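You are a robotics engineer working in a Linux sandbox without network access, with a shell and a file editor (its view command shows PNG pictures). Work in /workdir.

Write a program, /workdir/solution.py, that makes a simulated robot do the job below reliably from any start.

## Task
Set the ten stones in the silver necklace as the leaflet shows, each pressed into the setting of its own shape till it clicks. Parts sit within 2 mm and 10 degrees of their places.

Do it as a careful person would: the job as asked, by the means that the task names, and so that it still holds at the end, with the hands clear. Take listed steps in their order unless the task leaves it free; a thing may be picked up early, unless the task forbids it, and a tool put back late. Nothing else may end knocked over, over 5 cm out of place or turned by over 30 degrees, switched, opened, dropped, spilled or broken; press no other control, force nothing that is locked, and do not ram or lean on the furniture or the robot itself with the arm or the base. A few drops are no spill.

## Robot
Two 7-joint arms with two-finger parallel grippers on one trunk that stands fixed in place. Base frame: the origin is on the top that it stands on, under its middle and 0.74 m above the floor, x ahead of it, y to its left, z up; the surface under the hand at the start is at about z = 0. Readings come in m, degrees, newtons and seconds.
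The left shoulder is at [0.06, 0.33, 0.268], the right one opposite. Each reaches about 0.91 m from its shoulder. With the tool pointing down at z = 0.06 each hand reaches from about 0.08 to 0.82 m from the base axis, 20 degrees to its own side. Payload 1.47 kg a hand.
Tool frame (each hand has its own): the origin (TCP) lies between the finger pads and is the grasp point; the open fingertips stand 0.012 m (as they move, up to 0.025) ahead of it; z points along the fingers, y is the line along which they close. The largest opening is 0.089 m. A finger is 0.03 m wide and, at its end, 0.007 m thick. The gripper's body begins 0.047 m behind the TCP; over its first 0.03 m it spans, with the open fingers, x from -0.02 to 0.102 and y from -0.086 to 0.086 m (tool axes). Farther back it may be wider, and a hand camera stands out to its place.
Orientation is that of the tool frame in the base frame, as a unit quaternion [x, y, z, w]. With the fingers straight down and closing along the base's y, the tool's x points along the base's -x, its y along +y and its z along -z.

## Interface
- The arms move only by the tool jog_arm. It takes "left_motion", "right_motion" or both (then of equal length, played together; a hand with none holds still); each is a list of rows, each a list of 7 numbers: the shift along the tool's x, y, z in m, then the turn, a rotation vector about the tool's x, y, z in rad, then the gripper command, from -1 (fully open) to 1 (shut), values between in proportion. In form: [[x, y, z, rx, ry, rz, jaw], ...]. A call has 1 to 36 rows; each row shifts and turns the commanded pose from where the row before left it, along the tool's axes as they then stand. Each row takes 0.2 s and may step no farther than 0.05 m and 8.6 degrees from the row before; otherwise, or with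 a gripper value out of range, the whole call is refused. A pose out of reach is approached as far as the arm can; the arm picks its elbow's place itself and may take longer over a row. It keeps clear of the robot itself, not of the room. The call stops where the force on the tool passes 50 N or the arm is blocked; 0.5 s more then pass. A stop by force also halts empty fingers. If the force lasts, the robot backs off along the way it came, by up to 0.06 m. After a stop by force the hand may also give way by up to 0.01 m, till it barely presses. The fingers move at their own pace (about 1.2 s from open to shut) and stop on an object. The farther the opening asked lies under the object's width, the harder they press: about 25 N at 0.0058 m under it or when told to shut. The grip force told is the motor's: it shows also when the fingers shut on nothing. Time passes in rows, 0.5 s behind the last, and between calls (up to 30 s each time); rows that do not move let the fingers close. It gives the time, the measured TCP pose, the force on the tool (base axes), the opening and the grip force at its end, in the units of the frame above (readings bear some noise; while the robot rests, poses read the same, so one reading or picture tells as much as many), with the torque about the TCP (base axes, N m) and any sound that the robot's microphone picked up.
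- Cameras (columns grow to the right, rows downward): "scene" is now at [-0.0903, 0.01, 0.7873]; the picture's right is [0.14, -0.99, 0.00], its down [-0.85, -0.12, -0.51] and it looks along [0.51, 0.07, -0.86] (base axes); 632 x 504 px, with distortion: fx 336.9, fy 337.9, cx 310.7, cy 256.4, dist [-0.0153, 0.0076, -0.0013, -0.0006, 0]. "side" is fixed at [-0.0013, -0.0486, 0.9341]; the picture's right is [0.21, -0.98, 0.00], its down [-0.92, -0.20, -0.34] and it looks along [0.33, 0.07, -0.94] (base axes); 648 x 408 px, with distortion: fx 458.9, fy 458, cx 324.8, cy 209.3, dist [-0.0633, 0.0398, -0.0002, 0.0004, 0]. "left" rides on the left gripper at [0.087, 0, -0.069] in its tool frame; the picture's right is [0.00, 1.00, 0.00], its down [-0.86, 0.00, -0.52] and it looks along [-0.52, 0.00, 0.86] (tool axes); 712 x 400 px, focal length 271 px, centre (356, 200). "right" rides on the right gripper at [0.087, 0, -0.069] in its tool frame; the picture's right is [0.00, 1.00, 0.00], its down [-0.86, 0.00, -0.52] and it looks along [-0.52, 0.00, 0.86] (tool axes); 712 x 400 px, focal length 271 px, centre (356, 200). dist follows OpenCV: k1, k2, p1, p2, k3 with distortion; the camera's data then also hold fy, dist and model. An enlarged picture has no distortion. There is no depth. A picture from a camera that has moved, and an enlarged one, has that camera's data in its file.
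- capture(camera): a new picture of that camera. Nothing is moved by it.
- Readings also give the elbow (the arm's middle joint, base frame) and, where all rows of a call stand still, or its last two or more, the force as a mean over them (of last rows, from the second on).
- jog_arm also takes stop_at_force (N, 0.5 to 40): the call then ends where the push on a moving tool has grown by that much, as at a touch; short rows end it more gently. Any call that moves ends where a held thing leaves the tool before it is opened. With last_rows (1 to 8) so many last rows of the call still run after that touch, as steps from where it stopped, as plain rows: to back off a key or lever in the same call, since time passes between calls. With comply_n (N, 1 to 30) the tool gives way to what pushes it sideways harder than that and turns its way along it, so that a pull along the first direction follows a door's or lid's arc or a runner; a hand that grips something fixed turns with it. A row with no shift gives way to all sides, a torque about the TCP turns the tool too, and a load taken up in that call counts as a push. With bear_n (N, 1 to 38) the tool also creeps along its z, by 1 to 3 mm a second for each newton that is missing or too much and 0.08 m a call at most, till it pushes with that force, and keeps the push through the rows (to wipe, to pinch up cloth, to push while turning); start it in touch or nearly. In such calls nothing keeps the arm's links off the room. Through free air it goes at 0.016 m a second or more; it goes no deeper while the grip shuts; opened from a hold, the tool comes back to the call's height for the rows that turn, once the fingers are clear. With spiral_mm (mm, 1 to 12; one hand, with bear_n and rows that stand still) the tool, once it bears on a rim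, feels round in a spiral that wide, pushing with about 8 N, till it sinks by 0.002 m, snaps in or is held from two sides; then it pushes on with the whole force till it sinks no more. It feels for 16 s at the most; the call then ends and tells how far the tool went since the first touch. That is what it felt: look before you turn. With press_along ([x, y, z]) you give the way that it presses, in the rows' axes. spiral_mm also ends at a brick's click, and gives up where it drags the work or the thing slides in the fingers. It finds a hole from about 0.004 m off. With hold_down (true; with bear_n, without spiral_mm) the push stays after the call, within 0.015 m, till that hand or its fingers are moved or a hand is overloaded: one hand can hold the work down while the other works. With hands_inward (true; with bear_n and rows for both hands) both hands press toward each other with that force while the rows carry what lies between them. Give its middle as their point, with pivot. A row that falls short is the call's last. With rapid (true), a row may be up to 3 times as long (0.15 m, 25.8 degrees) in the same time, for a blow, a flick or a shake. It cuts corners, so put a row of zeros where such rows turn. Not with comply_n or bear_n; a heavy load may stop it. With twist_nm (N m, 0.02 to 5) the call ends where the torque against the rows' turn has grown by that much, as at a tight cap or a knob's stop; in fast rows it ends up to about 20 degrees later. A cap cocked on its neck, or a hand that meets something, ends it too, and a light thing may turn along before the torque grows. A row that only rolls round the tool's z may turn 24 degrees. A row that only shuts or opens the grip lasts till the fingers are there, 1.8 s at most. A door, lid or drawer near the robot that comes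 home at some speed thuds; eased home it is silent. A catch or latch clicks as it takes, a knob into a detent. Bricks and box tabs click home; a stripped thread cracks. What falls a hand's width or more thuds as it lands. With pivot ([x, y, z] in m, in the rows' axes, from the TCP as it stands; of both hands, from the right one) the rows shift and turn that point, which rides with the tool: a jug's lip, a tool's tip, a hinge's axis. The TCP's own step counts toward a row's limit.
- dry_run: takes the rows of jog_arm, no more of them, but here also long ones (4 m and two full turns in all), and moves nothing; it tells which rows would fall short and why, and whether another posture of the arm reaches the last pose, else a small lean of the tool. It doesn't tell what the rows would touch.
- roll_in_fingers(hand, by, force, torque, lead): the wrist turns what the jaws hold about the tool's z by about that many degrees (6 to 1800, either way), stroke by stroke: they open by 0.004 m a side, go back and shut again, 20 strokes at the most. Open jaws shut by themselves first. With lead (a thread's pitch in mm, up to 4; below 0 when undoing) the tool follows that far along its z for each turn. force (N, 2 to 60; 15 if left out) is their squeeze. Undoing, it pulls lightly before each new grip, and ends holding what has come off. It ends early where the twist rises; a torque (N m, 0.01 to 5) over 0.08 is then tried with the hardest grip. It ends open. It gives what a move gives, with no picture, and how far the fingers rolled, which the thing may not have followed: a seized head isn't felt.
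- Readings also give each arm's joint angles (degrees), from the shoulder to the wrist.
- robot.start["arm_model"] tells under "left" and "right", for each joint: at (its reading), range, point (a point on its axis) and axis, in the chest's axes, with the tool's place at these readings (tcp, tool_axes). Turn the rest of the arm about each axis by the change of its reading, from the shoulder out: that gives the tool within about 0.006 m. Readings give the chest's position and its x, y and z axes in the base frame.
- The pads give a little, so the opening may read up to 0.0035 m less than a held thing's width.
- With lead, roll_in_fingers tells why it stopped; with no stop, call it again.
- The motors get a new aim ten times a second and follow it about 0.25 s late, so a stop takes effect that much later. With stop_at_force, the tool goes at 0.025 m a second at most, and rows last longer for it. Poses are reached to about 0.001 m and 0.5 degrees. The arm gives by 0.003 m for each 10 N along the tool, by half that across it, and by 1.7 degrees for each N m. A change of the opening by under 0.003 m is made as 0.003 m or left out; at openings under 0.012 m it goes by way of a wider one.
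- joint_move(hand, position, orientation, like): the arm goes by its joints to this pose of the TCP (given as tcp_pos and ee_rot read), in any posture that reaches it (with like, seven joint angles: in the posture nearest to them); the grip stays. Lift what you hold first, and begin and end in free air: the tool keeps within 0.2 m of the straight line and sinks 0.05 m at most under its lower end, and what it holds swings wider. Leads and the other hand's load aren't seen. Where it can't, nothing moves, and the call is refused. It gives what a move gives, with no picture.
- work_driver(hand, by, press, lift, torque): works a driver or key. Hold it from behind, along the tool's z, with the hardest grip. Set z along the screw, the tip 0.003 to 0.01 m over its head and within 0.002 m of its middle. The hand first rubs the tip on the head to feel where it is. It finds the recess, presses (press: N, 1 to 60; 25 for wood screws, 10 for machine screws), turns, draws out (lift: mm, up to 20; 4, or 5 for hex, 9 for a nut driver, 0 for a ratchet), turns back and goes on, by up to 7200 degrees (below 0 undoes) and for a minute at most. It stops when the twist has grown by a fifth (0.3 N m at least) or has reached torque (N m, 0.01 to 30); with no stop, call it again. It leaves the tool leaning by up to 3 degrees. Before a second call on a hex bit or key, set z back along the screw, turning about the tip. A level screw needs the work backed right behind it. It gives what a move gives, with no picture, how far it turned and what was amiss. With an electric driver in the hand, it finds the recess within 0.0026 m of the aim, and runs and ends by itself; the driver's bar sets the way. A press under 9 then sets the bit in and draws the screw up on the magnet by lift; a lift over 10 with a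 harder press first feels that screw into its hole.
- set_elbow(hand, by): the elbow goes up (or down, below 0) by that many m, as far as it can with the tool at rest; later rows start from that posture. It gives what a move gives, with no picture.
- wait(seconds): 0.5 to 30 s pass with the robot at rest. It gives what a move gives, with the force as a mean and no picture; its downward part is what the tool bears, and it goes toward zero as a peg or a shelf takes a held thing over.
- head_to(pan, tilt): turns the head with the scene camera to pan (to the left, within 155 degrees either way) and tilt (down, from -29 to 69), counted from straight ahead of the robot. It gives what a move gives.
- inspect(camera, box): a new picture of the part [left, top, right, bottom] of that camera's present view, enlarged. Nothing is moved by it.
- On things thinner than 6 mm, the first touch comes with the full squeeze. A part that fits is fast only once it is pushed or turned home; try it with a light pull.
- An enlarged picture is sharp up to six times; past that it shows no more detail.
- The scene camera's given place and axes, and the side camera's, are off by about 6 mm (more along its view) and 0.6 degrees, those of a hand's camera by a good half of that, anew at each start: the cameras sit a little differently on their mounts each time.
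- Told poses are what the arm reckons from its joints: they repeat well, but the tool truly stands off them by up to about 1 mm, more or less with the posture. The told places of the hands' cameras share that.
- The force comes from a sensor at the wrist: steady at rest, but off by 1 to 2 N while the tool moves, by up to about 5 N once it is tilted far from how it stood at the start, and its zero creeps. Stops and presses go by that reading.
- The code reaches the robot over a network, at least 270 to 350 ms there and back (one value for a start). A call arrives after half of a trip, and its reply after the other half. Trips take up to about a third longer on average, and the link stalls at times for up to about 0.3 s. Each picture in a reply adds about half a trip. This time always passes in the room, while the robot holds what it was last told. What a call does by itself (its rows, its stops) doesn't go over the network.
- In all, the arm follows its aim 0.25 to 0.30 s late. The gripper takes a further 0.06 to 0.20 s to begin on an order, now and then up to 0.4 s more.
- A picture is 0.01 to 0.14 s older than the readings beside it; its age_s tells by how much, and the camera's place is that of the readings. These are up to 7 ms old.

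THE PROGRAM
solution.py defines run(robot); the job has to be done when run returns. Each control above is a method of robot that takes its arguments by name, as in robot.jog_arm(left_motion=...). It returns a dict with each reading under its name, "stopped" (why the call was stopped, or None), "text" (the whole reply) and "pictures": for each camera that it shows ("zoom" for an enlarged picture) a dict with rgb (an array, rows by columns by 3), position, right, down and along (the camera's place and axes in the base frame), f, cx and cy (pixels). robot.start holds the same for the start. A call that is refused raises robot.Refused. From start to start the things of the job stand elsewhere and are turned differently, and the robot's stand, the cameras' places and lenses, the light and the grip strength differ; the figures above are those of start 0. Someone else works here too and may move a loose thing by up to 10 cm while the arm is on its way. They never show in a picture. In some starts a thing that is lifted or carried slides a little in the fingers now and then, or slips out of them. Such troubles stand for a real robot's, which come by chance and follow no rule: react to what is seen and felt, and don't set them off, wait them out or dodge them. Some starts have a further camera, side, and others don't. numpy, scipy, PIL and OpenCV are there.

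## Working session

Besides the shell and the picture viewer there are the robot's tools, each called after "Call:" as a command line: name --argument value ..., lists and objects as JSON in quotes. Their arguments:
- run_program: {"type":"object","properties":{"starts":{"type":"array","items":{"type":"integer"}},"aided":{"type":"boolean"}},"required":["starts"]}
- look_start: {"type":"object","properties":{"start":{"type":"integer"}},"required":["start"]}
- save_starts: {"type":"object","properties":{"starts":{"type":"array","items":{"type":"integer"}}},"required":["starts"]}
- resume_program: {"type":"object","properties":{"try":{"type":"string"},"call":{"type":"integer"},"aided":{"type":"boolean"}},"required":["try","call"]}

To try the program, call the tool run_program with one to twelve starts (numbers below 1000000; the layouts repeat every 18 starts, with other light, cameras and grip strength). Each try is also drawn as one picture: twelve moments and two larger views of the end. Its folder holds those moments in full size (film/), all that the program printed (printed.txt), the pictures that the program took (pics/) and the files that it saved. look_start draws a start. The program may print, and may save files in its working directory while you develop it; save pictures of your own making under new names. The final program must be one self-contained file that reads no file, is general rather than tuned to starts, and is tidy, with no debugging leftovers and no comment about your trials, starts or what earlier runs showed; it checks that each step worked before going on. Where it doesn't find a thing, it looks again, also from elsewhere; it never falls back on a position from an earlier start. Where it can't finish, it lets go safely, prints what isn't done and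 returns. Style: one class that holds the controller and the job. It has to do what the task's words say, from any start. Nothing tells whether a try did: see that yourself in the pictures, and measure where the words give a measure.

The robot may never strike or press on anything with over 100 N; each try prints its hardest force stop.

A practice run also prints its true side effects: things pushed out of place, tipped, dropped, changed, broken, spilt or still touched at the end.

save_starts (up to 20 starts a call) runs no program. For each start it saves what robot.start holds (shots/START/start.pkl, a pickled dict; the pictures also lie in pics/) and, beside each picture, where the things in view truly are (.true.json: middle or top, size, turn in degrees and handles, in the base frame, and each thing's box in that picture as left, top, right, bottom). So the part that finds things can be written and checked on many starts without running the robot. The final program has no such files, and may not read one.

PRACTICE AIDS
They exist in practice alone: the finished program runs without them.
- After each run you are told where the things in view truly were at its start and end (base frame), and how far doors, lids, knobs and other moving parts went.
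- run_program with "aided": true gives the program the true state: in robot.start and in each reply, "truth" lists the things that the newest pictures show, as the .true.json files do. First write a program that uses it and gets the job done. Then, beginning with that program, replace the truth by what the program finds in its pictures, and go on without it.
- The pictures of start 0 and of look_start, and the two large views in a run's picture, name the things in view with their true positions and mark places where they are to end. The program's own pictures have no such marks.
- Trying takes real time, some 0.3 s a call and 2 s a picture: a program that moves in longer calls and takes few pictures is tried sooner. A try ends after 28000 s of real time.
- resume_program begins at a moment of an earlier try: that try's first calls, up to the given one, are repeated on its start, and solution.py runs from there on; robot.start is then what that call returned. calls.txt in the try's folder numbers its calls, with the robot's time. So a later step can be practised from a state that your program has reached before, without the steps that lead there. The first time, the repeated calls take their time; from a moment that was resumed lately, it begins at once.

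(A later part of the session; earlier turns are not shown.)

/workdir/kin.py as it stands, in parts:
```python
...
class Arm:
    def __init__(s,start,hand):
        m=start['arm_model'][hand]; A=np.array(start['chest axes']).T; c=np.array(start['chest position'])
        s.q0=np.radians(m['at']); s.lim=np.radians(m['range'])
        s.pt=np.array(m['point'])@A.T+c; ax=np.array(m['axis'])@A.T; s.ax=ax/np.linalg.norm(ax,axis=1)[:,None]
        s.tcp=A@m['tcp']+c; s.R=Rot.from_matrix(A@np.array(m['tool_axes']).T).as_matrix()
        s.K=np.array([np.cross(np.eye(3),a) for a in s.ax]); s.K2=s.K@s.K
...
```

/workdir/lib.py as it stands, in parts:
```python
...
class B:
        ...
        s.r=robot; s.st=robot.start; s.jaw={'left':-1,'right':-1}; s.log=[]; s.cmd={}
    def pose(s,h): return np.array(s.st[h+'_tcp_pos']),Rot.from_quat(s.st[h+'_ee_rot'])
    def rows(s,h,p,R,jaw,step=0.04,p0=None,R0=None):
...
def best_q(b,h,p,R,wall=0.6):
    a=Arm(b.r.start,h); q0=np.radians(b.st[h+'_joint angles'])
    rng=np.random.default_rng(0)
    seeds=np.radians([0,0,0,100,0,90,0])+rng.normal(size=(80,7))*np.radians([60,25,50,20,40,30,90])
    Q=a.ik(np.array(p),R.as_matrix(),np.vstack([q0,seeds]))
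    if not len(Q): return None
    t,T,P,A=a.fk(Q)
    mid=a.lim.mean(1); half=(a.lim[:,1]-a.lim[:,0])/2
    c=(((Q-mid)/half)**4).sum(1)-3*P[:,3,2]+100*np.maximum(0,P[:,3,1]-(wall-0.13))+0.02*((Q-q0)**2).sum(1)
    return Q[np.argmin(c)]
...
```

```bash
mkdir -p /workdir/parts; cd /workdir; cat > parts/00_head.py <<'EOF'
"""Sets ten stones in a silver necklace. Lengths are in metres and angles in radians."""
from types import SimpleNamespace as Record

import cv2
import numpy as np
from scipy.ndimage import gaussian_filter1d, map_coordinates
from scipy.optimize import least_squares
from scipy.spatial import ConvexHull
from scipy.spatial.transform import Rotation

MM = 1e-3
DEG = np.pi / 180
UP = np.array([0.0, 0.0, 1.0])
HANDS = ("right", "left")

# The gripper, in the tool frame.
FULL_OPENING = 0.0888
TIP = 25.5 * MM
FINGER_HALF_WIDTH = 15 * MM
FINGER_THICKNESS = 7 * MM
CAMERA_PLACE = np.array([0.087, 0.0, -0.069])
TOOL_CORNERS = MM * np.array(
    [(x, side * y, z) for side in (1, -1) for x, y, z in (
        (14, 28, 24.5), (-14, 28, 24.5), (14, 64, -42), (-14, 64, -42), (-24, 60, -53),
        (60, 30, -47), (104, 28, -60), (112, 28, -100), (-55, 30, -85), (-55, 30, -122))])
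TRAVEL_HEIGHT = 0.078


def unit(vector):
    return vector / np.linalg.norm(vector, axis=-1, keepdims=True)


def turn(vector):
    """The rotation matrix of a rotation vector."""
    return Rotation.from_rotvec(vector).as_matrix()


def pointing_down(yaw):
    """Tool axes with the fingers straight down and the camera on the side that yaw points to."""
    return turn(yaw * UP) @ np.diag([1.0, -1.0, -1.0])


def wrap(angle):
    return (angle + np.pi) % (2 * np.pi) - np.pi


class Setback(Exception):
    """A step did not work; the job looks again and goes on from what it finds."""


class NecklaceSetter:
    def __init__(self, robot):
        self.robot = robot
        self.state = robot.start
        self.arms = {hand: self.read_arm(hand) for hand in HANDS}
        self.aim = {hand: self.pose(hand) for hand in HANDS}
        self.opening = dict.fromkeys(HANDS, FULL_OPENING)
        self.mount = {}
        self.busy_hand = None
        self.room = None
        self.necklace = None
        self.pads = []

EOF
cat > parts/10_motion.py <<'EOF'
    # ------------------------------------------------------------------ kinematics

    def read_arm(self, hand):
        model = self.state["arm_model"][hand]
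        chest, origin = np.array(self.state["chest axes"]).T, np.array(self.state["chest position"])
        axes = unit(np.array(model["axis"]) @ chest.T)
        return Record(
            at=np.radians(model["at"]), limits=np.radians(model["range"]), axes=axes,
            skew=np.array([np.cross(np.eye(3), axis) for axis in axes]),
            points=np.array(model["point"]) @ chest.T + origin, tcp=chest @ model["tcp"] + origin,
            tool=Rotation.from_matrix(chest @ np.array(model["tool_axes"]).T).as_matrix())

    def pose(self, hand):
        return np.array(self.state[hand + "_tcp_pos"]), Rotation.from_quat(self.state[hand + "_ee_rot"]).as_matrix()

    def joints(self, hand):
        return np.radians(self.state[hand + "_joint angles"])

    def forward(self, hand, postures):
        """For each posture: the tool's place and axes, and a point and the axis of each joint."""
        arm = self.arms[hand]
        change = (np.atleast_2d(postures) - arm.at)[..., None, None]
        count = len(change)
        rotation, shift = np.tile(np.eye(3), (count, 1, 1)), np.zeros((count, 3))
        points, axes = np.zeros((2, count, 7, 3))
        for i, skew in enumerate(arm.skew):
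            points[:, i], axes[:, i] = rotation @ arm.points[i] + shift, rotation @ arm.axes[i]
            rotation = rotation @ (np.eye(3) + np.sin(change[:, i]) * skew + (1 - np.cos(change[:, i])) * (skew @ skew))
            shift = points[:, i] - rotation @ arm.points[i]
        return rotation @ arm.tcp + shift, rotation @ arm.tool, points, axes

    def inverse(self, hand, places, tools, seeds):
        """Postures near the seeds that reach the poses, and which of them truly do."""
        postures = np.array(seeds, float, ndmin=2)
        low, high = self.arms[hand].limits.T
        for _ in range(20):
            place, tool, points, axes = self.forward(hand, postures)
            miss = np.hstack([places - place, 0.3 * Rotation.from_matrix(tools @ tool.transpose(0, 2, 1)).as_rotvec()])
            jacobian = np.concatenate([np.cross(axes, place[:, None] - points), 0.3 * axes], 2)
            damped = jacobian.transpose(0, 2, 1) @ jacobian + 1e-4 * np.eye(6)
            step = (jacobian @ np.linalg.solve(damped, miss[..., None]))[..., 0]
            postures += step / np.maximum(1, np.abs(step).max(1, keepdims=True) / 0.5)
            postures[:, :6] = np.clip(postures[:, :6], low[:6] + 15 * DEG, high[:6] - 15 * DEG)
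        return postures, np.linalg.norm(miss, axis=1) < 0.5 * MM

    def body(self, hand, postures):
        """The moving part of the arm as balls: their middles for each posture, and their radii."""
        place, tool, points, axes = self.forward(hand, postures)
        shoulder, upper, elbow, wrist, flange = (points[:, i] for i in (1, 2, 3, 5, 6))
        bend = wrist + axes[:, 4] * ((elbow - wrist) * axes[:, 4]).sum(1, keepdims=True)
        balls = [((shoulder + upper) / 2, 0.08), (upper, 0.08), (elbow, 0.095), (bend, 0.08),
                 ((2 * bend + wrist) / 3, 0.065), ((bend + 2 * wrist) / 3, 0.065), (wrist, 0.08),
                 (flange - 0.097 * tool[..., 2], 0.06), (flange, 0.048)]
        middles = np.concatenate([np.stack([middle for middle, _ in balls], 1),
                                  place[:, None] + TOOL_CORNERS @ tool.transpose(0, 2, 1)], 1)
        return middles, np.r_[[radius for _, radius in balls], np.zeros(len(TOOL_CORNERS))]

    def clearance(self, hand, postures):
        """For each posture, the room that is left beyond the safety margins."""
        middles, radii = self.body(hand, postures)
        x, y, z = np.moveaxis(middles, 2, 0)
        link = radii > 0
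        ahead = self.room.leaflet_foot - middles[..., :2] @ self.room.leaflet_normal
        leaflet = np.maximum(0.88 * (ahead + 0.53 * z), z - 0.275)
        gaps = [self.room.wall - y - 0.025, ahead + 0.19, leaflet - 0.008 - 0.012 * link,
                np.where(link, z - 0.04, 1.0), np.hypot(x - np.clip(x, -0.1, 0.03), y) - 0.085]
        for name, arm in self.arms.items():
            column = np.maximum(np.hypot(x - arm.points[0, 0], y - arm.points[0, 1]) - 0.085, z - 0.36)
            gaps.append(np.where((name != hand) | (np.arange(len(radii)) > 5), column, 1.0))
            if name != hand:
                others, sizes = self.body(name, self.joints(name))
                apart = np.linalg.norm(middles[:, :, None] - others[0], axis=3) - sizes
                gaps.append(apart.min(2) - 0.04)
        return (np.min(gaps, 0) - radii).min(1)

    def strain(self, hand, postures):
        """How awkward each posture is; infinite where it is not safe."""
        limits = self.arms[hand].limits
        reach = (postures - limits.mean(1)) / (np.diff(limits)[:, 0] / 2)
        room = self.clearance(hand, postures)
        cost = (2 * (reach ** 6).sum(1) + 0.15 * postures[:, 2] ** 2 + 0.15 * postures[:, 4] ** 2
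                + 2 * np.maximum(0, 35 * DEG - postures[:, 3]) + 0.5 * np.maximum(0, 1 - room / 0.03))
        return np.where((room > 0) & (np.abs(postures[:, 6]) < 150 * DEG), cost, np.inf)

    def postures_for(self, hand, poses):
        """The best posture for each pose, and what it costs to go there."""
        places, tools = (np.array(part) for part in zip(*poses))
        arm, now = self.arms[hand], self.joints(hand)
        offset = places - arm.points[0]
        bearing = np.arctan2(offset[:, 1], offset[:, 0])
        swivels = np.radians([-75, -50, -25, 0, 25, 50, 75])
        seeds = np.tile([0, -10 * DEG, 0, 110 * DEG, 0, 80 * DEG, 0], (len(poses), len(swivels) + 1, 1))
        seeds[:, 1:, 0] = arm.axes[0, 2] * bearing[:, None] - swivels
        seeds[:, 1:, 2] = swivels
        seeds[:, 0] = now
        each = seeds.shape[1]
        postures, reached = self.inverse(hand, places.repeat(each, 0), tools.repeat(each, 0), seeds.reshape(-1, 7))
        postures[:, 6] = wrap(postures[:, 6])
        way = np.linalg.norm((postures - now) * [1, 1, 1, 1, 0.7, 0.7, 0.4], axis=1)
        cost = np.where(reached, self.strain(hand, postures) + 0.5 * way, np.inf).reshape(-1, each)
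        best = cost.argmin(1) + each * np.arange(len(poses))
        return postures[best], cost.min(1)

    def leg(self, hand, start, end):
        """Short joint moves that lead from one posture to another clear of everything, or None."""
        count = int(np.abs(end - start)[:6].max() / (30 * DEG)) + 1
        stops = np.linspace(start, end, count + 1)
        places, tools = self.forward(hand, stops)[:2]
        places[:, 2] = np.linspace(places[0, 2], places[-1, 2], count + 1)
        level, reached = self.inverse(hand, places, tools, stops)
        stops[reached] = level[reached]
        path = np.concatenate([np.linspace(a, b, 16) for a, b in zip(stops, stops[1:])])
        room = self.clearance(hand, path)
        middles, radii = self.body(hand, path)
        lowest = (middles[..., 2] - radii).min(1)
        if room.min() < min(room[0], 0) - 4 * MM or lowest.min() < min(lowest[0] - MM, 0.042):
            return None
        return list(stops[1:])

    def route(self, hand, goal):
        """A way to a posture: straight, or else over postures that are drawn in and up."""
        now = self.joints(hand)
        straight = self.leg(hand, now, goal)
        if straight:
            return straight
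        for lift, draw in ((0.03, 0), (0.06, 0.05), (0.12, 0.1), (0.25, 0.05), (0.3, 0.15)):
            places, tools = self.forward(hand, [now, goal])[:2]
            places += lift * UP + draw * unit(np.array([0.2, 0, 0]) - places * [1, 0.3, 0])
            (out, back), reached = self.inverse(hand, places, tools, [now, goal])
            if reached.all():
                legs = [self.leg(hand, a, b) for a, b in ((now, out), (out, back), (back, goal))]
                if all(legs):
                    return sum(legs, [])
        return None

    # ---------------------------------------------------------------------- moving

    def travel(self, hand, poses, penalties=0.0):
        """Goes through free air to the handiest of the poses and tells which one that was."""
        postures, cost = self.postures_for(hand, poses)
        cost = cost + penalties
        for index in np.argsort(cost)[:8]:
            stops = self.route(hand, postures[index]) if np.isfinite(cost[index]) else None
            if stops and self.follow(hand, stops, poses[index]):
                return index
        raise Setback(f"the {hand} arm finds no free way")

    def follow(self, hand, stops, goal):
        poses = list(zip(*self.forward(hand, stops)[:2]))
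        poses[-1] = goal
        for posture, (place, tool) in zip(stops, poses):
            try:
                self.state = self.robot.joint_move(
                    hand=hand, position=place.tolist(), orientation=Rotation.from_matrix(tool).as_quat().tolist(),
                    like=np.degrees(posture).tolist())
            except self.robot.Refused:
                return False
            self.aim[hand] = self.pose(hand) if self.state["stopped"] else (place, tool)
            if self.state["stopped"]:
                raise Setback(f"the {hand} arm was stopped: {self.state['stopped']}")
        return True

    def jog(self, hand, rows, **options):
        jaw = float(np.clip(1 - 2 * self.opening[hand] / FULL_OPENING, -1, 1))
        rows = [[*map(float, row), jaw] for row in rows]
        self.state = self.robot.jog_arm(**{hand + "_motion": rows}, **options)
        return self.state["stopped"]

    def glide(self, hand, place, tool=None, step=0.03, **options):
        """A short straight move. Tells why it was stopped, if it was."""
        start, facing = self.aim[hand]
        tool = facing if tool is None else tool
        spin = Rotation.from_matrix(facing.T @ tool).as_rotvec()
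        count = min(int(max(np.linalg.norm(place - start) / step, np.linalg.norm(spin) / (7 * DEG))) + 1, 36)
        rows = [[*(facing @ turn(spin * i / count)).T @ (place - start) / count, *spin / count] for i in range(count)]
        stopped = self.jog(hand, rows, **options)
        self.aim[hand] = self.pose(hand) if stopped else (np.array(place), tool)
        return stopped

    def rise(self, hand, height=TRAVEL_HEIGHT):
        place = self.aim[hand][0]
        if place[2] < height:
            self.glide(hand, np.r_[place[:2], height], step=0.015)

    def set_opening(self, hand, opening):
        self.opening[hand] = opening
        self.jog(hand, np.zeros((1, 6)))

    def park(self, hand):
        """Takes the hand up and to its own side, out of the other's way and of the head's view."""
        side = np.sign(self.arms[hand].points[0, 1])
        spots = [(0.33, side * y, z) for y in (0.5, 0.42, 0.36) for z in (0.42, 0.36)]
        poses = [(np.array(spot), pointing_down(yaw)) for spot in spots for yaw in np.radians([-45, 0, 45])]
        self.travel(hand, poses, np.array([-10 * abs(place[1]) - 3 * place[2] for place, _ in poses]))

    def use(self, hand):
        """Makes this hand the working one and parks the other."""
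        if self.busy_hand not in (None, hand):
            self.park(self.busy_hand)
        self.busy_hand = hand

EOF
cat > parts/20_camera.py <<'EOF'
    # --------------------------------------------------------------------- cameras

    def view(self, picture, hand=None):
        """A picture with its camera's data; a hand camera's place is corrected by its measured mount."""
        axes = Rotation.from_matrix(np.array([picture["right"], picture["down"], picture["along"]]).T).as_matrix()
        view = Record(rgb=np.asarray(picture["rgb"]), told=(np.array(picture["position"]), axes), hand=hand,
                      focal=np.array([picture["f"], picture.get("fy", picture["f"])]),
                      centre=np.array([picture["cx"], picture["cy"]]), dist=picture.get("dist"))
        return self.mounted(view, self.mount.get(hand, np.zeros(6)))

    @staticmethod
    def mounted(view, mount):
        place, axes = view.told
        view.place, view.axes = place + axes @ mount[:3], axes @ turn(mount[3:])
        return view

    @staticmethod
    def project(view, points):
        """Pixel columns and rows of points; the middle of the first pixel is (0, 0)."""
        local = (points - view.place) @ view.axes
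        flat = local[..., :2] / np.maximum(local[..., 2:], 1e-3)
        if view.dist is not None:
            k1, k2, p1, p2, k3 = view.dist
            x, y = np.moveaxis(flat, -1, 0)
            r = np.minimum(x * x + y * y, 2.5)
            flat = flat * (1 + k1 * r + k2 * r ** 2 + k3 * r ** 3)[..., None] + np.stack(
                [2 * p1 * x * y + p2 * (r + 2 * x * x), p1 * (r + 2 * y * y) + 2 * p2 * x * y], -1)
        return view.centre + view.focal * flat - 0.5

    @staticmethod
    def rays(view, pixels):
        flat = (np.asarray(pixels) + 0.5 - view.centre) / view.focal
        return unit(np.concatenate([flat, np.ones_like(flat[..., :1])], -1) @ view.axes.T)

    def look(self, camera, middle, size):
        """An enlarged picture that shows a box of this size around a point."""
        hand = camera if camera in HANDS else None
        whole = self.view(self.robot.start["pictures"][camera], hand)
        if hand:
            place, tool = self.pose(hand)
            start_tool = Rotation.from_quat(self.robot.start[hand + "_ee_rot"]).as_matrix()
            whole.told = place + tool @ CAMERA_PLACE, tool @ start_tool.T @ whole.told[1]
            self.mounted(whole, self.mount.get(hand, np.zeros(6)))
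        corners = self.project(whole, middle + np.array(size) * (np.indices((2, 2, 2)).reshape(3, -1).T - 0.5))
        frame = np.array(whole.rgb.shape[1::-1])
        half = frame / 2 * np.clip((np.ptp(corners, axis=0) / frame).max(), 1 / 6, 1)
        centre = np.clip((corners.min(0) + corners.max(0)) / 2, half, frame - half)
        box = np.round([*(centre - half), *(centre + half)]).astype(int).tolist()
        return self.view(self.robot.inspect(camera=camera, box=box)["pictures"]["zoom"], hand)

EOF
cat > build.sh <<'EOF'
#!/bin/sh
cd /workdir; cat parts/*.py > job.py
EOF
chmod +x build.sh; ./build.sh
cat > t_plan.py <<'EOF'
import pickle,json,time,numpy as np
from job import *
np.set_printoptions(precision=3,suppress=True,linewidth=170)
class Fake:
    class Refused(Exception): pass
    def __init__(s,n):
        s.start=pickle.load(open(f'shots/{n}/start.pkl','rb')); s.st=dict(s.start); s.n=0
        s.start['truth']=json.load(open(f'shots/{n}/pics/000_scene.true.json'))['things']
    def joint_move(s,hand,position,orientation,like):
        s.st=dict(s.st); s.st[hand+'_tcp_pos']=position; s.st[hand+'_ee_rot']=orientation; s.st[hand+'_joint angles']=like; s.n+=1; return s.st
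def truth_room(T):
    N=[t for t in T if t['name']=='silver necklace'][0]; L=[t for t in T if 'leaflet' in t['name']][0]
    a=np.radians(L['yaw']+90); n=np.array([np.cos(a),np.sin(a)])
    return Record(wall=N['centre'][1]+0.61,leaflet_normal=n,leaflet_foot=n@L['centre'][:2]-L['size'][1]/2),N
if __name__=='__main__':
  for s in range(18):
    r=Fake(s); j=NecklaceSetter(r); T=r.start['truth']; j.room,N=truth_room(T)
    t0=time.time()
    c0=[j.clearance(h,j.joints(h))[0] for h in HANDS]
    for h in HANDS: j.park(h)
    print(s,np.array(c0),r.n,[np.degrees(j.joints(h)).round() for h in HANDS],[j.pose(h)[0] for h in HANDS])
    out=[]
    for t in T:
        if any(k in t['name'] for k in ('necklace','pad')): continue
        c=np.array(t['centre']); o=[]
        for h in HANDS:
            q,cost=j.postures_for(h,[(c+[0,0,0.024],pointing_down(y)) for y in np.arange(24)*15*DEG])
            o.append(int(np.isfinite(cost).sum()))
        out.append(f'{o[0]}/{o[1]}')
    print('    ',*out,round(time.time()-t0,2))
EOF
python3 t_plan.py
```

```text
0 [0.171 0.112] 4 [array([ 30., -40., -37., 110., -23., 103., -50.]), array([  3., -31., -23., 111., -12.,  98., -63.])] [array([ 0.33, -0.5 ,  0.42]), array([0.33, 0.5 , 0.42])]
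     21/0 23/22 24/22 14/0 22/24 24/21 6/22 20/2 22/23 23/22 0.63
1 [0.112 0.048] 4 [array([ 29., -40., -36., 110., -23., 103., -50.]), array([ 17., -37., -20., 115., -13., 100., -47.])] [array([ 0.33, -0.5 ,  0.42]), array([0.33, 0.42, 0.42])]
     21/0 6/22 0/21 17/0 22/24 24/21 9/21 21/0 22/23 24/22 0.55
2 [0.149 0.104] 4 [array([  6., -32., -24., 111., -13.,  98., -62.]), array([  3., -31., -23., 111., -12.,  98., -63.])] [array([ 0.33, -0.5 ,  0.42]), array([0.33, 0.5 , 0.42])]
     22/23 24/23 24/22 0/22 21/0 24/21 24/22 14/0 21/0 23/22 0.54
3 [0.15  0.088] 4 [array([  8., -32., -26., 111., -13.,  99., -62.]), array([ 28., -39., -36., 110., -22., 103., -51.])] [array([ 0.33, -0.5 ,  0.42]), array([0.33, 0.5 , 0.42])]
     22/23 23/22 24/22 21/24 22/24 22/21 23/22 0/23 16/0 4/21 0.6
4 [0.139 0.043] 4 [array([ 41., -46., -40., 109., -29., 107., -43.]), array([ 17., -38., -21., 115., -13., 100., -47.])] [array([ 0.33, -0.5 ,  0.42]), array([0.33, 0.42, 0.42])]
     22/22 0/21 0/21 22/22 22/23 24/21 0/21 21/0 7/0 24/22 0.58
5 [0.15  0.029] 4 [array([  6., -32., -25., 111., -13.,  98., -62.]), array([ 28., -39., -36., 110., -22., 103., -51.])] [array([ 0.33, -0.5 ,  0.42]), array([0.33, 0.5 , 0.42])]
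     21/0 0/21 0/21 5/0 21/0 0/21 0/21 0/0 22/24 0/0 0.59
6 [0.128 0.075] 3 [array([ 28., -39., -36., 110., -22., 103., -51.]), array([ 15., -37., -20., 115., -12., 100., -48.])] [array([ 0.33, -0.5 ,  0.42]), array([0.33, 0.42, 0.42])]
     22/21 0/21 0/16 21/0 22/24 24/21 8/21 17/0 0/0 0/21 0.58
7 [0.112 0.019] 4 [array([ 30., -40., -36., 110., -23., 103., -50.]), array([ 26., -40., -25., 115., -16., 102., -43.])] [array([ 0.33, -0.5 ,  0.42]), array([0.33, 0.42, 0.42])]
     22/23 0/15 0/21 21/23 22/24 24/22 0/22 17/0 0/0 0/17 0.58
8 [0.132 0.04 ] 4 [array([ 28., -39., -36., 110., -22., 103., -51.]), array([-10., -34.,  -5., 115.,  -3.,  98., -60.])] [array([ 0.33, -0.5 ,  0.42]), array([0.33, 0.42, 0.42])]
     21/0 0/15 0/0 0/0 21/0 0/20 0/21 22/5 21/0 9/20 0.58
9 [0.129 0.027] 4 [array([ 28., -39., -36., 110., -22., 103., -51.]), array([ 16., -37., -20., 115., -12., 100., -48.])] [array([ 0.33, -0.5 ,  0.42]), array([0.33, 0.42, 0.42])]
     22/21 0/21 0/16 21/24 22/23 24/21 1/21 16/0 22/7 24/21 0.58
10 [0.142 0.003] 4 [array([ 28., -39., -36., 110., -22., 103., -51.]), array([ 15., -37., -20., 115., -12., 100., -48.])] [array([ 0.33, -0.5 ,  0.42]), array([0.33, 0.42, 0.42])]
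     22/22 24/22 0/21 21/0 22/23 24/21 24/22 21/0 21/21 18/0 0.55
11 [0.087 0.035] 4 [array([ -8., -29., -16., 111.,  -8.,  97., -68.]), array([ 28., -39., -36., 110., -22., 103., -51.])] [array([ 0.33, -0.5 ,  0.42]), array([0.33, 0.5 , 0.42])]
     22/24 0/22 24/22 15/0 22/17 24/22 0/21 21/0 21/24 23/21 0.56
12 [0.117 0.036] 4 [array([ 41., -46., -40., 109., -29., 107., -43.]), array([ 16., -37., -20., 115., -12., 100., -47.])] [array([ 0.33, -0.5 ,  0.42]), array([0.33, 0.42, 0.42])]
     22/24 9/21 0/16 15/0 21/0 0/21 0/0 22/3 0/0 0/10 0.55
13 [ 0.128 -0.021] 4 [array([  3., -31., -23., 111., -12.,  98., -63.]), array([ 31., -40., -37., 110., -23., 103., -50.])] [array([ 0.33, -0.5 ,  0.42]), array([0.33, 0.5 , 0.42])]
     21/23 23/22 23/22 21/0 21/0 24/21 3/22 21/24 19/0 24/22 0.58
14 [0.143 0.006] 4 [array([  9., -32., -26., 111., -14.,  99., -61.]), array([ 25., -40., -25., 115., -16., 102., -43.])] [array([ 0.33, -0.5 ,  0.42]), array([0.33, 0.42, 0.42])]
     21/0 0/19 0/21 21/23 21/0 23/21 0/18 21/23 22/24 0/12 0.57
15 [0.145 0.051] 4 [array([ 41., -46., -40., 109., -29., 107., -43.]), array([ 23., -39., -24., 115., -15., 101., -44.])] [array([ 0.33, -0.5 ,  0.42]), array([0.33, 0.42, 0.42])]
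     22/23 0/21 24/22 17/0 22/24 24/22 0/19 17/0 16/16 24/22 0.58
16 [ 0.048 -0.035] 4 [array([-13., -29., -13., 111.,  -6.,  97., -70.]), array([ 31., -40., -37., 110., -23., 103., -50.])] [array([ 0.33, -0.5 ,  0.42]), array([0.33, 0.5 , 0.42])]
     16/0 23/22 0/17 7/0 21/0 0/21 0/21 0/0 18/20 7/21 0.59
17 [0.108 0.068] 3 [array([ -5., -30., -18., 111.,  -9.,  97., -67.]), array([-33., -28.,   1., 111.,   0.,  96.,  12.])] [array([ 0.33, -0.5 ,  0.42]), array([0.33, 0.5 , 0.42])]
     0/24 22/22 24/22 0/0 21/0 23/22 18/16 21/23 0/24 10/21 0.62
```

```bash
cd /workdir; cat > t_plan2.py <<'EOF'
from t_plan import *
for s in (5,6,7,8,12,16,17):
    r=Fake(s); j=NecklaceSetter(r); T=r.start['truth']; j.room,N=truth_room(T)
    for h in HANDS: j.park(h)
    for t in T:
        if any(k in t['name'] for k in ('necklace','pad')): continue
        c=np.array(t['centre']); o=[]
        for h in HANDS:
            q,cost=j.postures_for(h,[(c+[0,0,0.024],pointing_down(y)) for y in np.arange(24)*15*DEG])
            o.append(int(np.isfinite(cost).sum()))
        if max(o)<12:
            print(s,t['name'],c,o,'wall',j.room.wall)
            for h in HANDS:
                rng=np.random.default_rng(0)
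                seeds=np.radians([0,0,0,100,0,90,0])+rng.normal(size=(300,7))*np.radians([60,25,70,20,40,30,90])
                Q,ok=j.inverse(h,c+[0,0,0.024],pointing_down(0.),seeds); Q=Q[ok]; Q[:,6]=wrap(Q[:,6])
                if len(Q):
                    cl=j.clearance(h,Q); k=cl.argmax(); m,rad=j.body(h,Q[k]); print('   ',h,len(Q),np.degrees(Q[k]).round(),cl[k].round(3),'ball y+r',(m[0,:9,1]+rad[:9]).round(2))
                else: print('   ',h,'none',np.linalg.norm(c[:2]-j.arms[h].points[0,:2]))
EOF
python3 t_plan2.py
```

```text
5 oval amethyst [0.131 0.171 0.006] [5, 0] wall 0.63
    right 221 [ 15.  93.  93. 114. -92.  94. 128.] 0.02 ball y+r [-0.21 -0.18 -0.11 -0.08 -0.    0.09  0.19  0.23  0.22]
    left none 0.1743050486933755
5 six-sided lapis [0.177 0.283 0.014] [0, 0] wall 0.63
    right 227 [-146. -101.  -75.   83. -103.  103.  114.] -0.02 ball y+r [-0.17 -0.09 -0.03 -0.01  0.07  0.18  0.29  0.34  0.33]
    left none 0.12631013419357928
5 round carnelian [ 0.178 -0.276  0.007] [0, 0] wall 0.63
    right none 0.12990939150038383
    left 228 [-148. -101.  -77.   85. -102.  102.  114.] -0.017 ball y+r [ 0.33  0.26  0.23  0.18  0.06 -0.04 -0.13 -0.22 -0.23]
6 round carnelian [0.185 0.26  0.006] [0, 0] wall 0.58
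    right 227 [-152. -100.  -79.   89. -101.  101.  115.] -0.004 ball y+r [-0.18 -0.11 -0.05 -0.03  0.05  0.15  0.27  0.32  0.31]
    left none 0.14326681402195
7 round carnelian [0.184 0.26  0.006] [0, 0] wall 0.58
    right 227 [-152. -100.  -79.   89. -101.  101.  115.] -0.005 ball y+r [-0.18 -0.11 -0.05 -0.03  0.05  0.15  0.27  0.32  0.31]
    left none 0.14242241537061506
8 oval amethyst [ 0.175 -0.278  0.014] [0, 0] wall 0.53
    right none 0.1259391122725581
    left 226 [-143.  -64. -117.   86.  -59.   68.  110.] -0.021 ball y+r [ 0.33  0.25  0.22  0.17  0.06 -0.04 -0.13 -0.22 -0.23]
8 oval amethyst [0.132 0.135 0.01 ] [0, 0] wall 0.53
    right 224 [  9.  95.  94. 122. -92.  97. 130.] 0.004 ball y+r [-0.23 -0.21 -0.14 -0.1  -0.03  0.06  0.16  0.2   0.18]
    left none 0.20777290102417115
12 six-sided lapis [ 0.179 -0.276  0.014] [0, 0] wall 0.58
    right none 0.1302841218261074
    left 227 [-148. -101.  -76.   85. -102.  103.  114.] -0.017 ball y+r [ 0.33  0.26  0.23  0.18  0.06 -0.04 -0.13 -0.22 -0.23]
12 round carnelian [0.13  0.133 0.006] [0, 0] wall 0.58
    right 222 [  9.  95.  94. 122. -92.  96. 130.] 0.002 ball y+r [-0.23 -0.21 -0.14 -0.1  -0.03  0.05  0.16  0.19  0.18]
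    left none 0.20925532442449346
12 round carnelian [ 0.216 -0.33   0.006] [0, 10] wall 0.58
    right none 0.1556681611634184
    left 243 [ 46.  73.  63.  63. -62.  75. 101.] 0.011 ball y+r [ 0.31  0.21  0.19  0.15  0.03 -0.08 -0.18 -0.27 -0.28]
16 oval amethyst [0.13  0.178 0.01 ] [7, 0] wall 0.63
    right 222 [ 18.  65.  77. 113. -71.  69. 125.] 0.018 ball y+r [-0.21 -0.17 -0.1  -0.07  0.01  0.09  0.2   0.24  0.23]
    left none 0.16746997462231852
16 six-sided lapis [0.124 0.223 0.008] [0, 0] wall 0.63
    right 227 [ 53.  37.  34. 106. -29.  45. 102.] -0.023 ball y+r [-0.18 -0.11 -0.05 -0.01  0.06  0.14  0.23  0.28  0.27]
    left none 0.12480243747619678
17 oval amethyst [0.247 0.407 0.014] [0, 0] wall 0.73
    right none 0.76035386498656
    left none 0.2022325394193526
```

```bash
cd /workdir; cat > dev.py <<'EOF'
import pickle,json,time,numpy as np
from job import *
np.set_printoptions(precision=4,suppress=True,linewidth=170)
def truth_room(T):
    N=[t for t in T if t['name']=='silver necklace'][0]; L=[t for t in T if 'leaflet' in t['name']][0]
    a=np.radians(L['yaw']+90); n=np.array([np.cos(a),np.sin(a)])
    return Record(wall=N['centre'][1]+0.61,leaflet_normal=n,leaflet_foot=n@L['centre'][:2]-L['size'][1]/2),N
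def extra(st): return [l for l in st['text'].split('\n') if not l.startswith(('left','right','chest','head','time'))]
def pack(v):
    d=dict(vars(v)); d['rgb']=cv2.imencode('.png',v.rgb)[1]; return d
def unpack(d):
    v=Record(**d); v.rgb=cv2.imdecode(d['rgb'],1); return v
EOF
cat > solution.py <<'EOF'
import sys; sys.path.insert(0,'/workdir')
from dev import *
def run(robot):
    j=NecklaceSetter(robot); T=robot.start['truth']; j.room,N=truth_room(T)
    for h in HANDS:
        j.set_opening(h,0.03); j.park(h); print(h,j.state['time'],np.degrees(j.joints(h)),extra(j.state))
    for h,c in (('right',(0.124,0.223)),('left',(0.124,0.223)),('right',(0.177,0.283)),('left',(0.177,0.283)),('left',(0.247,0.407)),('left',(0.2,0.33))):
      for pitch in (0,20):
        out=[]
        for yaw in range(0,360,45):
            p0,R0=j.pose(h); p=np.array([*c,0.03]); a=np.array(c)-[0.06,0.33]; ax=unit(np.array([-a[1],a[0],0]))
            R=turn(ax*pitch*DEG)@pointing_down(yaw*DEG)
            row=[*R0.T@(p-p0),*Rotation.from_matrix(R0.T@R).as_rotvec(),0.3]
            r=robot.dry_run(**{h+'_motion':[[float(x) for x in row]]})
            print(h,c,pitch,yaw,' '.join(extra(r))[:330])
EOF
```

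```text
(no output)
```

Call:
run_program --starts '[16]' --aided true

```text
start 16: the program ran to its end; ended at 46 s after 102 calls; force stops 0; side effects: none; picture: runs/010_start16/film.png
truly, at the start (base frame, m): large oval turquoise middle [0.223, 0.285, 0.015], turned 163.0 degrees; amber drop middle [0.253, -0.131, 0.009], turned 50.0 degrees; oval amethyst middle [0.231, -0.253, 0.014], turned -83.0 degrees; oval amethyst middle [0.13, 0.178, 0.01], turned 136.0 degrees; square jade middle [0.272, 0.246, 0.014], turned -141.0 degrees; square jade middle [0.286, -0.235, 0.014], turned -90.0 degrees; six-sided lapis middle [0.204, -0.162, 0.014], turned 174.0 degrees; six-sided lapis middle [0.124, 0.223, 0.008], turned 80.0 degrees; round carnelian middle [0.332, 0.238, 0.006], turned 67.0 degrees; round carnelian middle [0.285, -0.197, 0.014], turned -129.0 degrees; necklace leaflet middle [0.51, -0.04, 0.133], turned -87.0 degrees; silver necklace middle [0.26, 0.02, 0.013], turned -90.0 degrees; grey stone pad middle [0.23, -0.205, 0.004], turned -90.0 degrees; cream stone pad middle [0.223, 0.238, 0.004], turned -88.0 degrees
truly, at the end (base frame, m): large oval turquoise middle [0.223, 0.285, 0.015], turned 163.0 degrees; amber drop middle [0.253, -0.131, 0.009], turned 50.0 degrees; oval amethyst middle [0.231, -0.253, 0.014], turned -83.0 degrees; oval amethyst middle [0.13, 0.178, 0.01], turned 136.0 degrees; square jade middle [0.272, 0.246, 0.014], turned -141.0 degrees; square jade middle [0.286, -0.235, 0.014], turned -90.0 degrees; six-sided lapis middle [0.204, -0.162, 0.014], turned 174.0 degrees; six-sided lapis middle [0.124, 0.223, 0.008], turned 80.0 degrees; round carnelian middle [0.332, 0.238,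 0.006], turned 67.0 degrees; round carnelian middle [0.285, -0.197, 0.014], turned -129.0 degrees
eft (0.124, 0.223) 20 315 every row is in reach
right (0.177, 0.283) 0 0 every row is in reach
right (0.177, 0.283) 0 45 
right (0.177, 0.283) 0 90 
right (0.177, 0.283) 0 135 
right (0.177, 0.283) 0 180 
right (0.177, 0.283) 0 225 
right (0.177, 0.283) 0 270 
right (0.177, 0.283) 0 315 every row is in reach
right (0.177, 0.283) 20 0 every row is in reach
right (0.177, 0.283) 20 45 every row is in reach
right (0.177, 0.283) 20 90 every row is in reach
right (0.177, 0.283) 20 135 
right (0.177, 0.283) 20 180 every row is in reach
right (0.177, 0.283) 20 225 every row is in reach
right (0.177, 0.283) 20 270 every row is in reach
right (0.177, 0.283) 20 315 every row is in reach
left (0.177, 0.283) 0 0 
left (0.177, 0.283) 0 45 
left (0.177, 0.283) 0 90 
left (0.177, 0.283) 0 135 
left (0.177, 0.283) 0 180 
left (0.177, 0.283) 0 225 
left (0.177, 0.283) 0 270 
left (0.177, 0.283) 0 315 
left (0.177, 0.283) 20 0 every row is in reach
left (0.177, 0.283) 20 45 every row is in reach
left (0.177, 0.283) 20 90 every row is in reach
left (0.177, 0.283) 20 135 
left (0.177, 0.283) 20 180 
left (0.177, 0.283) 20 225 every row is in reach
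left (0.177, 0.283) 20 270 every row is in reach
left (0.177, 0.283) 20 315 every row is in reach
left (0.247, 0.407) 0 0 every row is in reach
left (0.247, 0.407) 0 45 every row is in reach
left (0.247, 0.407) 0 90 every row is in reach
left (0.247, 0.407) 0 135 
left (0.247, 0.407) 0 180 every row is in reach
left (0.247, 0.407) 0 225 every row is in reach
left (0.247, 0.407) 0 270 every row is in reach
left (0.247, 0.407) 0 315 every row is in reach
left (0.247, 0.407) 20 0 every row is in reach
left (0.247, 0.407) 20 45 every row is in reach
left (0.247, 0.407) 20 90 every row is in reach
left (0.247, 0.407) 20 135 
left (0.247, 0.407) 20 180 every row is in reach
left (0.247, 0.407) 20 225 every row is in reach
left (0.247, 0.407) 20 270 every row is in reach
left (0.247, 0.407) 20 315 every row is in reach
left (0.2, 0.33) 0 0 
left (0.2, 0.33) 0 45 
left (0.2, 0.33) 0 90 
left (0.2, 0.33) 0 135 
left (0.2, 0.33) 0 180 
left (0.2, 0.33) 0 225 
left (0.2, 0.33) 0 270 
left (0.2, 0.33) 0 315 
left (0.2, 0.33) 20 0 every row is in reach
left (0.2, 0.33) 20 45 every row is in reach
left (0.2, 0.33) 20 90 every row is in reach
left (0.2, 0.33) 20 135 every row is in reach
left (0.2, 0.33) 20 180 
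left (0.2, 0.33) 20 225 every row is in reach
left (0.2, 0.33) 20 270 every row is in reach
left (0.2, 0.33) 20 315 every row is in reach
```

```bash
cd /workdir; head -36 runs/010_start16/printed.txt | cut -c1-150; sed -i "s/print(h,c,pitch,yaw,' '.join(extra(r))\[:330\])/print(h,c,pitch,yaw,r['text'][:400].replace('\\\\n',' | '),file=open('out.txt','a'))/" solution.py; tail -2 solution.py
```

```text
right 6.5 [-12.9 -28.6 -12.9 111.2  -6.   96.8 -70.1] []
left 12.4 [ 29.2 -39.6 -36.3 109.7 -22.5 103.  -50.7] []
right (0.124, 0.223) 0 0 
right (0.124, 0.223) 0 45 
right (0.124, 0.223) 0 90 
right (0.124, 0.223) 0 135 
right (0.124, 0.223) 0 180 
right (0.124, 0.223) 0 225 
right (0.124, 0.223) 0 270 every row is in reach
right (0.124, 0.223) 0 315 every row is in reach
right (0.124, 0.223) 20 0 every row is in reach
right (0.124, 0.223) 20 45 every row is in reach
right (0.124, 0.223) 20 90 every row is in reach
right (0.124, 0.223) 20 135 
right (0.124, 0.223) 20 180 every row is in reach
right (0.124, 0.223) 20 225 every row is in reach
right (0.124, 0.223) 20 270 every row is in reach
right (0.124, 0.223) 20 315 every row is in reach
left (0.124, 0.223) 0 0 
left (0.124, 0.223) 0 45 
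left (0.124, 0.223) 0 90 
left (0.124, 0.223) 0 135 
left (0.124, 0.223) 0 180 
left (0.124, 0.223) 0 225 
left (0.124, 0.223) 0 270 
left (0.124, 0.223) 0 315 
left (0.124, 0.223) 20 0 every row is in reach
left (0.124, 0.223) 20 45 
left (0.124, 0.223) 20 90 
left (0.124, 0.223) 20 135 
left (0.124, 0.223) 20 180 every row is in reach
left (0.124, 0.223) 20 225 
left (0.124, 0.223) 20 270 every row is in reach
left (0.124, 0.223) 20 315 every row is in reach
right (0.177, 0.283) 0 0 every row is in reach
right (0.177, 0.283) 0 45 
            r=robot.dry_run(**{h+'_motion':[[float(x) for x in row]]})
            print(h,c,pitch,yaw,r['text'][:400].replace('\n',' | '),file=open('out.txt','a'))
```

Call:
resume_program --try "runs/010_start16" --call 1 --aided true

```text
start 16: the program ran to its end; ended at 47 s after 102 calls; force stops 0; side effects: none; picture: runs/011_start16/film.png
truly, at the start (base frame, m): large oval turquoise middle [0.223, 0.285, 0.015], turned 163.0 degrees; amber drop middle [0.253, -0.131, 0.009], turned 50.0 degrees; oval amethyst middle [0.231, -0.253, 0.014], turned -83.0 degrees; oval amethyst middle [0.13, 0.178, 0.01], turned 136.0 degrees; square jade middle [0.272, 0.246, 0.014], turned -141.0 degrees; square jade middle [0.286, -0.235, 0.014], turned -90.0 degrees; six-sided lapis middle [0.204, -0.162, 0.014], turned 174.0 degrees; six-sided lapis middle [0.124, 0.223, 0.008], turned 80.0 degrees; round carnelian middle [0.332, 0.238, 0.006], turned 67.0 degrees; round carnelian middle [0.285, -0.197, 0.014], turned -129.0 degrees; necklace leaflet middle [0.51, -0.04, 0.133], turned -87.0 degrees; silver necklace middle [0.26, 0.02, 0.013], turned -90.0 degrees; grey stone pad middle [0.23, -0.205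, 0.004], turned -90.0 degrees; cream stone pad middle [0.223, 0.238, 0.004], turned -88.0 degrees
truly, at the end (base frame, m): large oval turquoise middle [0.223, 0.285, 0.015], turned 163.0 degrees; amber drop middle [0.253, -0.131, 0.009], turned 50.0 degrees; oval amethyst middle [0.231, -0.253, 0.014], turned -83.0 degrees; oval amethyst middle [0.13, 0.178, 0.01], turned 136.0 degrees; square jade middle [0.272, 0.246, 0.014], turned -141.0 degrees; square jade middle [0.286, -0.235, 0.014], turned -90.0 degrees; six-sided lapis middle [0.204, -0.162, 0.014], turned 174.0 degrees; six-sided lapis middle [0.124, 0.223, 0.008], turned 80.0 degrees; round carnelian middle [0.332, 0.238, 0.006], turned 67.0 degrees; round carnelian middle [0.285, -0.197, 0.014], turned -129.0 degrees
right 7.5 [-13.  -28.7 -12.8 111.2  -6.1  96.7 -69.8] []
left 13.4 [ 29.2 -39.4 -36.4 109.5 -22.4 103.  -50.6] []
```

```bash
cd /workdir; grep -v "every row" runs/011_start16/out.txt | grep -v "(0.2, 0.33)" | sed 's/ 1 of 1//' | cut -c1-330 | awk 'NR%2==1'
```

```text
right (0.124, 0.223) 0 0 right hand would fall short: row 1 (row 1: the arm would meet the robot's body; short by 0.012 m and 1.0 degrees; no clear posture reaches the last pose from here; it does with the tool turned by [15.0, 0.0, 0.0] degrees about the base axes)
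right (0.124, 0.223) 0 90 right hand would fall short: row 1 (row 1: the arm would meet the robot's body; short by 0.036 m and 2.0 degrees; no clear posture reaches the last pose from here; it does with the tool turned by [11.0, 11.0, 0.0] degrees about the base axes)
right (0.124, 0.223) 0 180 right hand would fall short: row 1 (row 1: the arm would meet the robot's body; short by 0.011 m and 2.0 degrees; no clear posture reaches the last pose from here; it does with the tool turned by [11.0, 11.0, 0.0] degrees about the base axes)
right (0.124, 0.223) 20 135 right hand would fall short: row 1 (row 1: the arm would meet the robot's body; short by 0.009 m and 1.0 degrees; no clear posture reaches the last pose from here; it does with the tool turned by [0.0, 14.0, 4.0] degrees about the base axes)
left (0.124, 0.223) 0 45 left hand would fall short: row 1 (row 1: the arm would meet the robot's body; short by 0.152 m and 26.0 degrees; no clear posture reaches the last pose from here; it does with the tool turned by [15.0, 0.0, 0.0] degrees about the base axes)
left (0.124, 0.223) 0 135 left hand would fall short: row 1 (row 1: the arm would meet the robot's body; short by 0.177 m and 61.0 degrees; no clear posture reaches the last pose from here; it does with the tool turned by [21.0, 21.0, 0.0] degrees about the base axes)
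left (0.124, 0.223) 0 225 left hand would fall short: row 1 (row 1: the arm would meet the robot's body; short by 0.176 m and 31.0 degrees; no clear posture reaches the last pose from here; it does with the tool turned by [15.0, 0.0, 0.0] degrees about the base axes)
left (0.124, 0.223) 0 315 left hand would fall short: row 1 (row 1: the arm would meet the robot's body; short by 0.16 m and 0.0 degrees; another posture of the arm reaches the last pose)
left (0.124, 0.223) 20 90 left hand would fall short: row 1 (row 1: the arm would meet the robot's body; short by 0.149 m and 39.0 degrees; another posture of the arm reaches the last pose)
left (0.124, 0.223) 20 180 left hand would fall short: row 1 (row 1: the arm would meet the robot's body; short by 0.098 m and 25.0 degrees; another posture of the arm reaches the last pose)
right (0.177, 0.283) 0 0 right hand would fall short: row 1 (row 1: the arm would meet the robot's body; short by 0.009 m and 0.0 degrees; no clear posture reaches the last pose from here; it does with the tool turned by [15.0, 0.0, 0.0] degrees about the base axes)
right (0.177, 0.283) 0 90 right hand would fall short: row 1 (row 1: the arm would meet the robot's body; short by 0.02 m and 1.0 degrees; no clear posture reaches the last pose from here; it does with the tool turned by [0.0, 30.0, 0.0] degrees about the base axes)
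right (0.177, 0.283) 0 180 right hand would fall short: row 1 (row 1: the arm would meet the robot's body; short by 0.042 m and 6.0 degrees; no clear posture reaches the last pose from here; it does with the tool turned by [0.0, 30.0, 0.0] degrees about the base axes)
right (0.177, 0.283) 0 270 right hand would fall short: row 1 (row 1: the arm would meet the robot's body; short by 0.015 m and 2.0 degrees; no clear posture reaches the last pose from here; it does with the tool turned by [0.0, 30.0, 0.0] degrees about the base axes)
right (0.177, 0.283) 20 135 right hand would fall short: row 1 (row 1: the arm would meet the robot's body; short by 0.025 m and 3.0 degrees; no clear posture reaches the last pose from here; it does with the tool turned by [-10.0, 10.0, 5.0] degrees about the base axes)
left (0.177, 0.283) 0 0 left hand would fall short: row 1 (row 1: joint 2, 4 at its end (1 is at the shoulder); short by 0.081 m and 7.0 degrees; no clear posture reaches the last pose from here; it does with the tool turned by [15.0, 0.0, 0.0] degrees about the base axes)
left (0.177, 0.283) 0 90 left hand would fall short: row 1 (row 1: joint 2, 4 at its end (1 is at the shoulder); short by 0.08 m and 23.0 degrees; no clear posture reaches the last pose from here; it does with the tool turned by [0.0, 30.0, 0.0] degrees about the base axes)
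left (0.177, 0.283) 0 180 left hand would fall short: row 1 (row 1: the arm would meet the robot's body; short by 0.112 m and 32.0 degrees; no clear posture reaches the last pose from here; it does with the tool turned by [0.0, 30.0, 0.0] degrees about the base axes)
left (0.177, 0.283) 0 270 left hand would fall short: row 1 (row 1: joint 2, 4 at its end (1 is at the shoulder); short by 0.081 m and 8.0 degrees; no clear posture reaches the last pose from here; it does with the tool turned by [0.0, 30.0, 0.0] degrees about the base axes)
left (0.177, 0.283) 20 135 left hand would fall short: row 1 (row 1: the arm would meet the robot's body; short by 0.023 m and 9.0 degrees; no clear posture reaches the last pose from here; it does with the tool turned by [-10.0, 10.0, 5.0] degrees about the base axes)
```

```bash
cd /workdir; sed -i 's/for z in (0.42, 0.36)\]/for z in (0.5, 0.42)]/' parts/10_motion.py
cat > parts/25_room.py <<'EOF'
    # -------------------------------------------------------------- what is around

    @staticmethod
    def outside(slab, points):
        """How far points lie outside a slab, seen from above; below zero inside it."""
        beyond = np.abs((points[..., :2] - slab.middle) @ turn(slab.yaw * UP)[:2, :2]) - slab.half
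        return np.linalg.norm(np.maximum(beyond, 0), axis=-1) + np.minimum(beyond.max(-1), 0)

    def slabs(self):
        return [self.necklace, *self.pads]

    def ground(self, points, margin=0.0):
        """The height of the table, pad or board under points."""
        return np.max([np.where(self.outside(slab, points) < margin, slab.top, 0) for slab in self.slabs()], 0)

    def stand_by(self, hand, target, offsets, penalty=None, height=TRAVEL_HEIGHT):
        """Hovers upright so that the target lies at one of the offsets, given along the tool's x and y."""
        poses = []
        for tool in map(pointing_down, np.arange(0, 360, 15) * DEG):
            poses += [(np.r_[target[:2] - tool[:2, :2] @ offset, height], tool) for offset in offsets]
        penalties = np.array([penalty(place + tool @ CAMERA_PLACE) for place, tool in poses]) if penalty else 0.0
        self.travel(hand, poses, penalties)

    def side_view(self, hand, target, earlier):
        """Goes to see a stone from the side: past the board and pads, and across the earlier side views."""
        def penalty(camera):
            line = target + np.linspace(0.008, 0.04, 17)[:, None] * unit(camera - target) - 0.006 * UP
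            hidden = np.maximum(self.ground(line) - line[:, 2], 0).max()
            bearing = unit((camera - target)[:2])
            return 250 * hidden + sum(4 * (bearing @ unit((view.place - target)[:2])) ** 2 for view in earlier)
        self.stand_by(hand, target, [(-0.04, 0.125), (-0.04, -0.125)], penalty)

EOF
./build.sh
cat >> dev.py <<'EOF'
def true_slabs(j,T):
    def slab(t,top): return Record(middle=np.array(t['centre'][:2]),yaw=np.radians(t['yaw']+90),half=np.array(t['size'][1::-1])/2,top=top)
    j.necklace=[slab(t,0.021) for t in T if t['name']=='silver necklace'][0]
    j.pads=[slab(t,0.008) for t in T if 'pad' in t['name']]
def stones(T): return [t for t in T if not any(k in t['name'] for k in ('necklace','pad'))]
EOF
cat > collect.py <<'EOF'
from dev import *
def run(robot):
    j=NecklaceSetter(robot); T=robot.start['truth']; j.room,N=truth_room(T); true_slabs(j,T)
    D=dict(truth=T,start=pack(j.view(robot.start['pictures']['scene'])),calib={},stones=[])
    out=open('out.txt','w')
    try:
        for h in HANDS:
            j.set_opening(h,0.03); j.park(h)
        n=np.array(N['centre'])
        D['scene']=[pack(j.look('scene',n+[0,dy,0],(0.36,0.36,0.02))) for dy in (0.2,-0.2)]+[pack(j.view(robot.capture(camera='scene')['pictures']['scene']))]
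        yaws=np.arange(24)*15*DEG; by={h:[] for h in HANDS}
        for t in stones(T):
            c=np.array(t['centre']); cost={}
            for h in HANDS:
                top=j.postures_for(h,[(np.r_[c[:2]-pointing_down(y)[:2,0]*0.087,TRAVEL_HEIGHT],pointing_down(y)) for y in yaws])[1]
                pick=j.postures_for(h,[(c+[0,0,0.024],pointing_down(y)) for y in yaws])[1]
                cost[h]=top.min()+min(np.sort(pick)[12],20)
            by[min(cost,key=cost.get)].append(t)
        for h in HANDS:
            j.use(h); tgt=n+[-0.03,0,0.01]; V=[]
            j.stand_by(h,tgt,[(0.06,0)],height=0.17); V.append(j.look(h,tgt,(0.2,0.22,0.01)))
            tool=j.pose(h)[1]; y0=np.arctan2(tool[1,0],tool[0,0])+j.joints(h)[6]*(-j.arms[h].axes[6,2]*0+0)
            q=j.joints(h); q[6]=0; tl=j.forward(h,q)[1][0]; y0=np.arctan2(tl[1,0],tl[0,0])
            for dy in (-90,0,90):
                want=np.array([np.cos(y0+dy*DEG),np.sin(y0+dy*DEG)])
                j.stand_by(h,tgt,[(0,0)],lambda cam:-20*unit((cam-tgt)[:2])@want,height=0.095)
                V.append(j.look(h,tgt,(0.15,0.15,0.01)))
            D['calib'][h]=[pack(v) for v in V]
            for t in by[h]:
                c=np.array(t['centre']); t0=j.state['time']
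                try:
                    j.stand_by(h,c,[(0.08,0)]); V=[j.look(h,c,(0.2,0.2,0)),j.look(h,c,(0.04,0.04,0.02))]
                    for k in range(2):
                        j.side_view(h,c,V[2:]); V.append(j.look(h,c,(0.04,0.04,0.02)))
                    try:
                        j.stand_by(h,c,[(0,0)],height=c[2]+0.055); V.append(j.look(h,c,(0.04,0.04,0.02)))
                    except Setback as e: print('hover',e,file=out)
                    D['stones'].append(dict(truth=t,hand=h,views=[pack(v) for v in V]))
                    print(h,t['name'],c,round(j.state['time']-t0,1),np.degrees(j.joints(h)).round(),j.pose(h)[0]-j.aim[h][0],file=out)
                    j.rise(h)
                except Setback as e: print('FAIL',h,t['name'],c,e)
    finally:
        pickle.dump(D,open('data.pkl','wb'))
EOF
cat > solution.py <<'EOF'
import sys; sys.path.insert(0,'/workdir')
from collect import run
EOF
```

```text
(no output)
```

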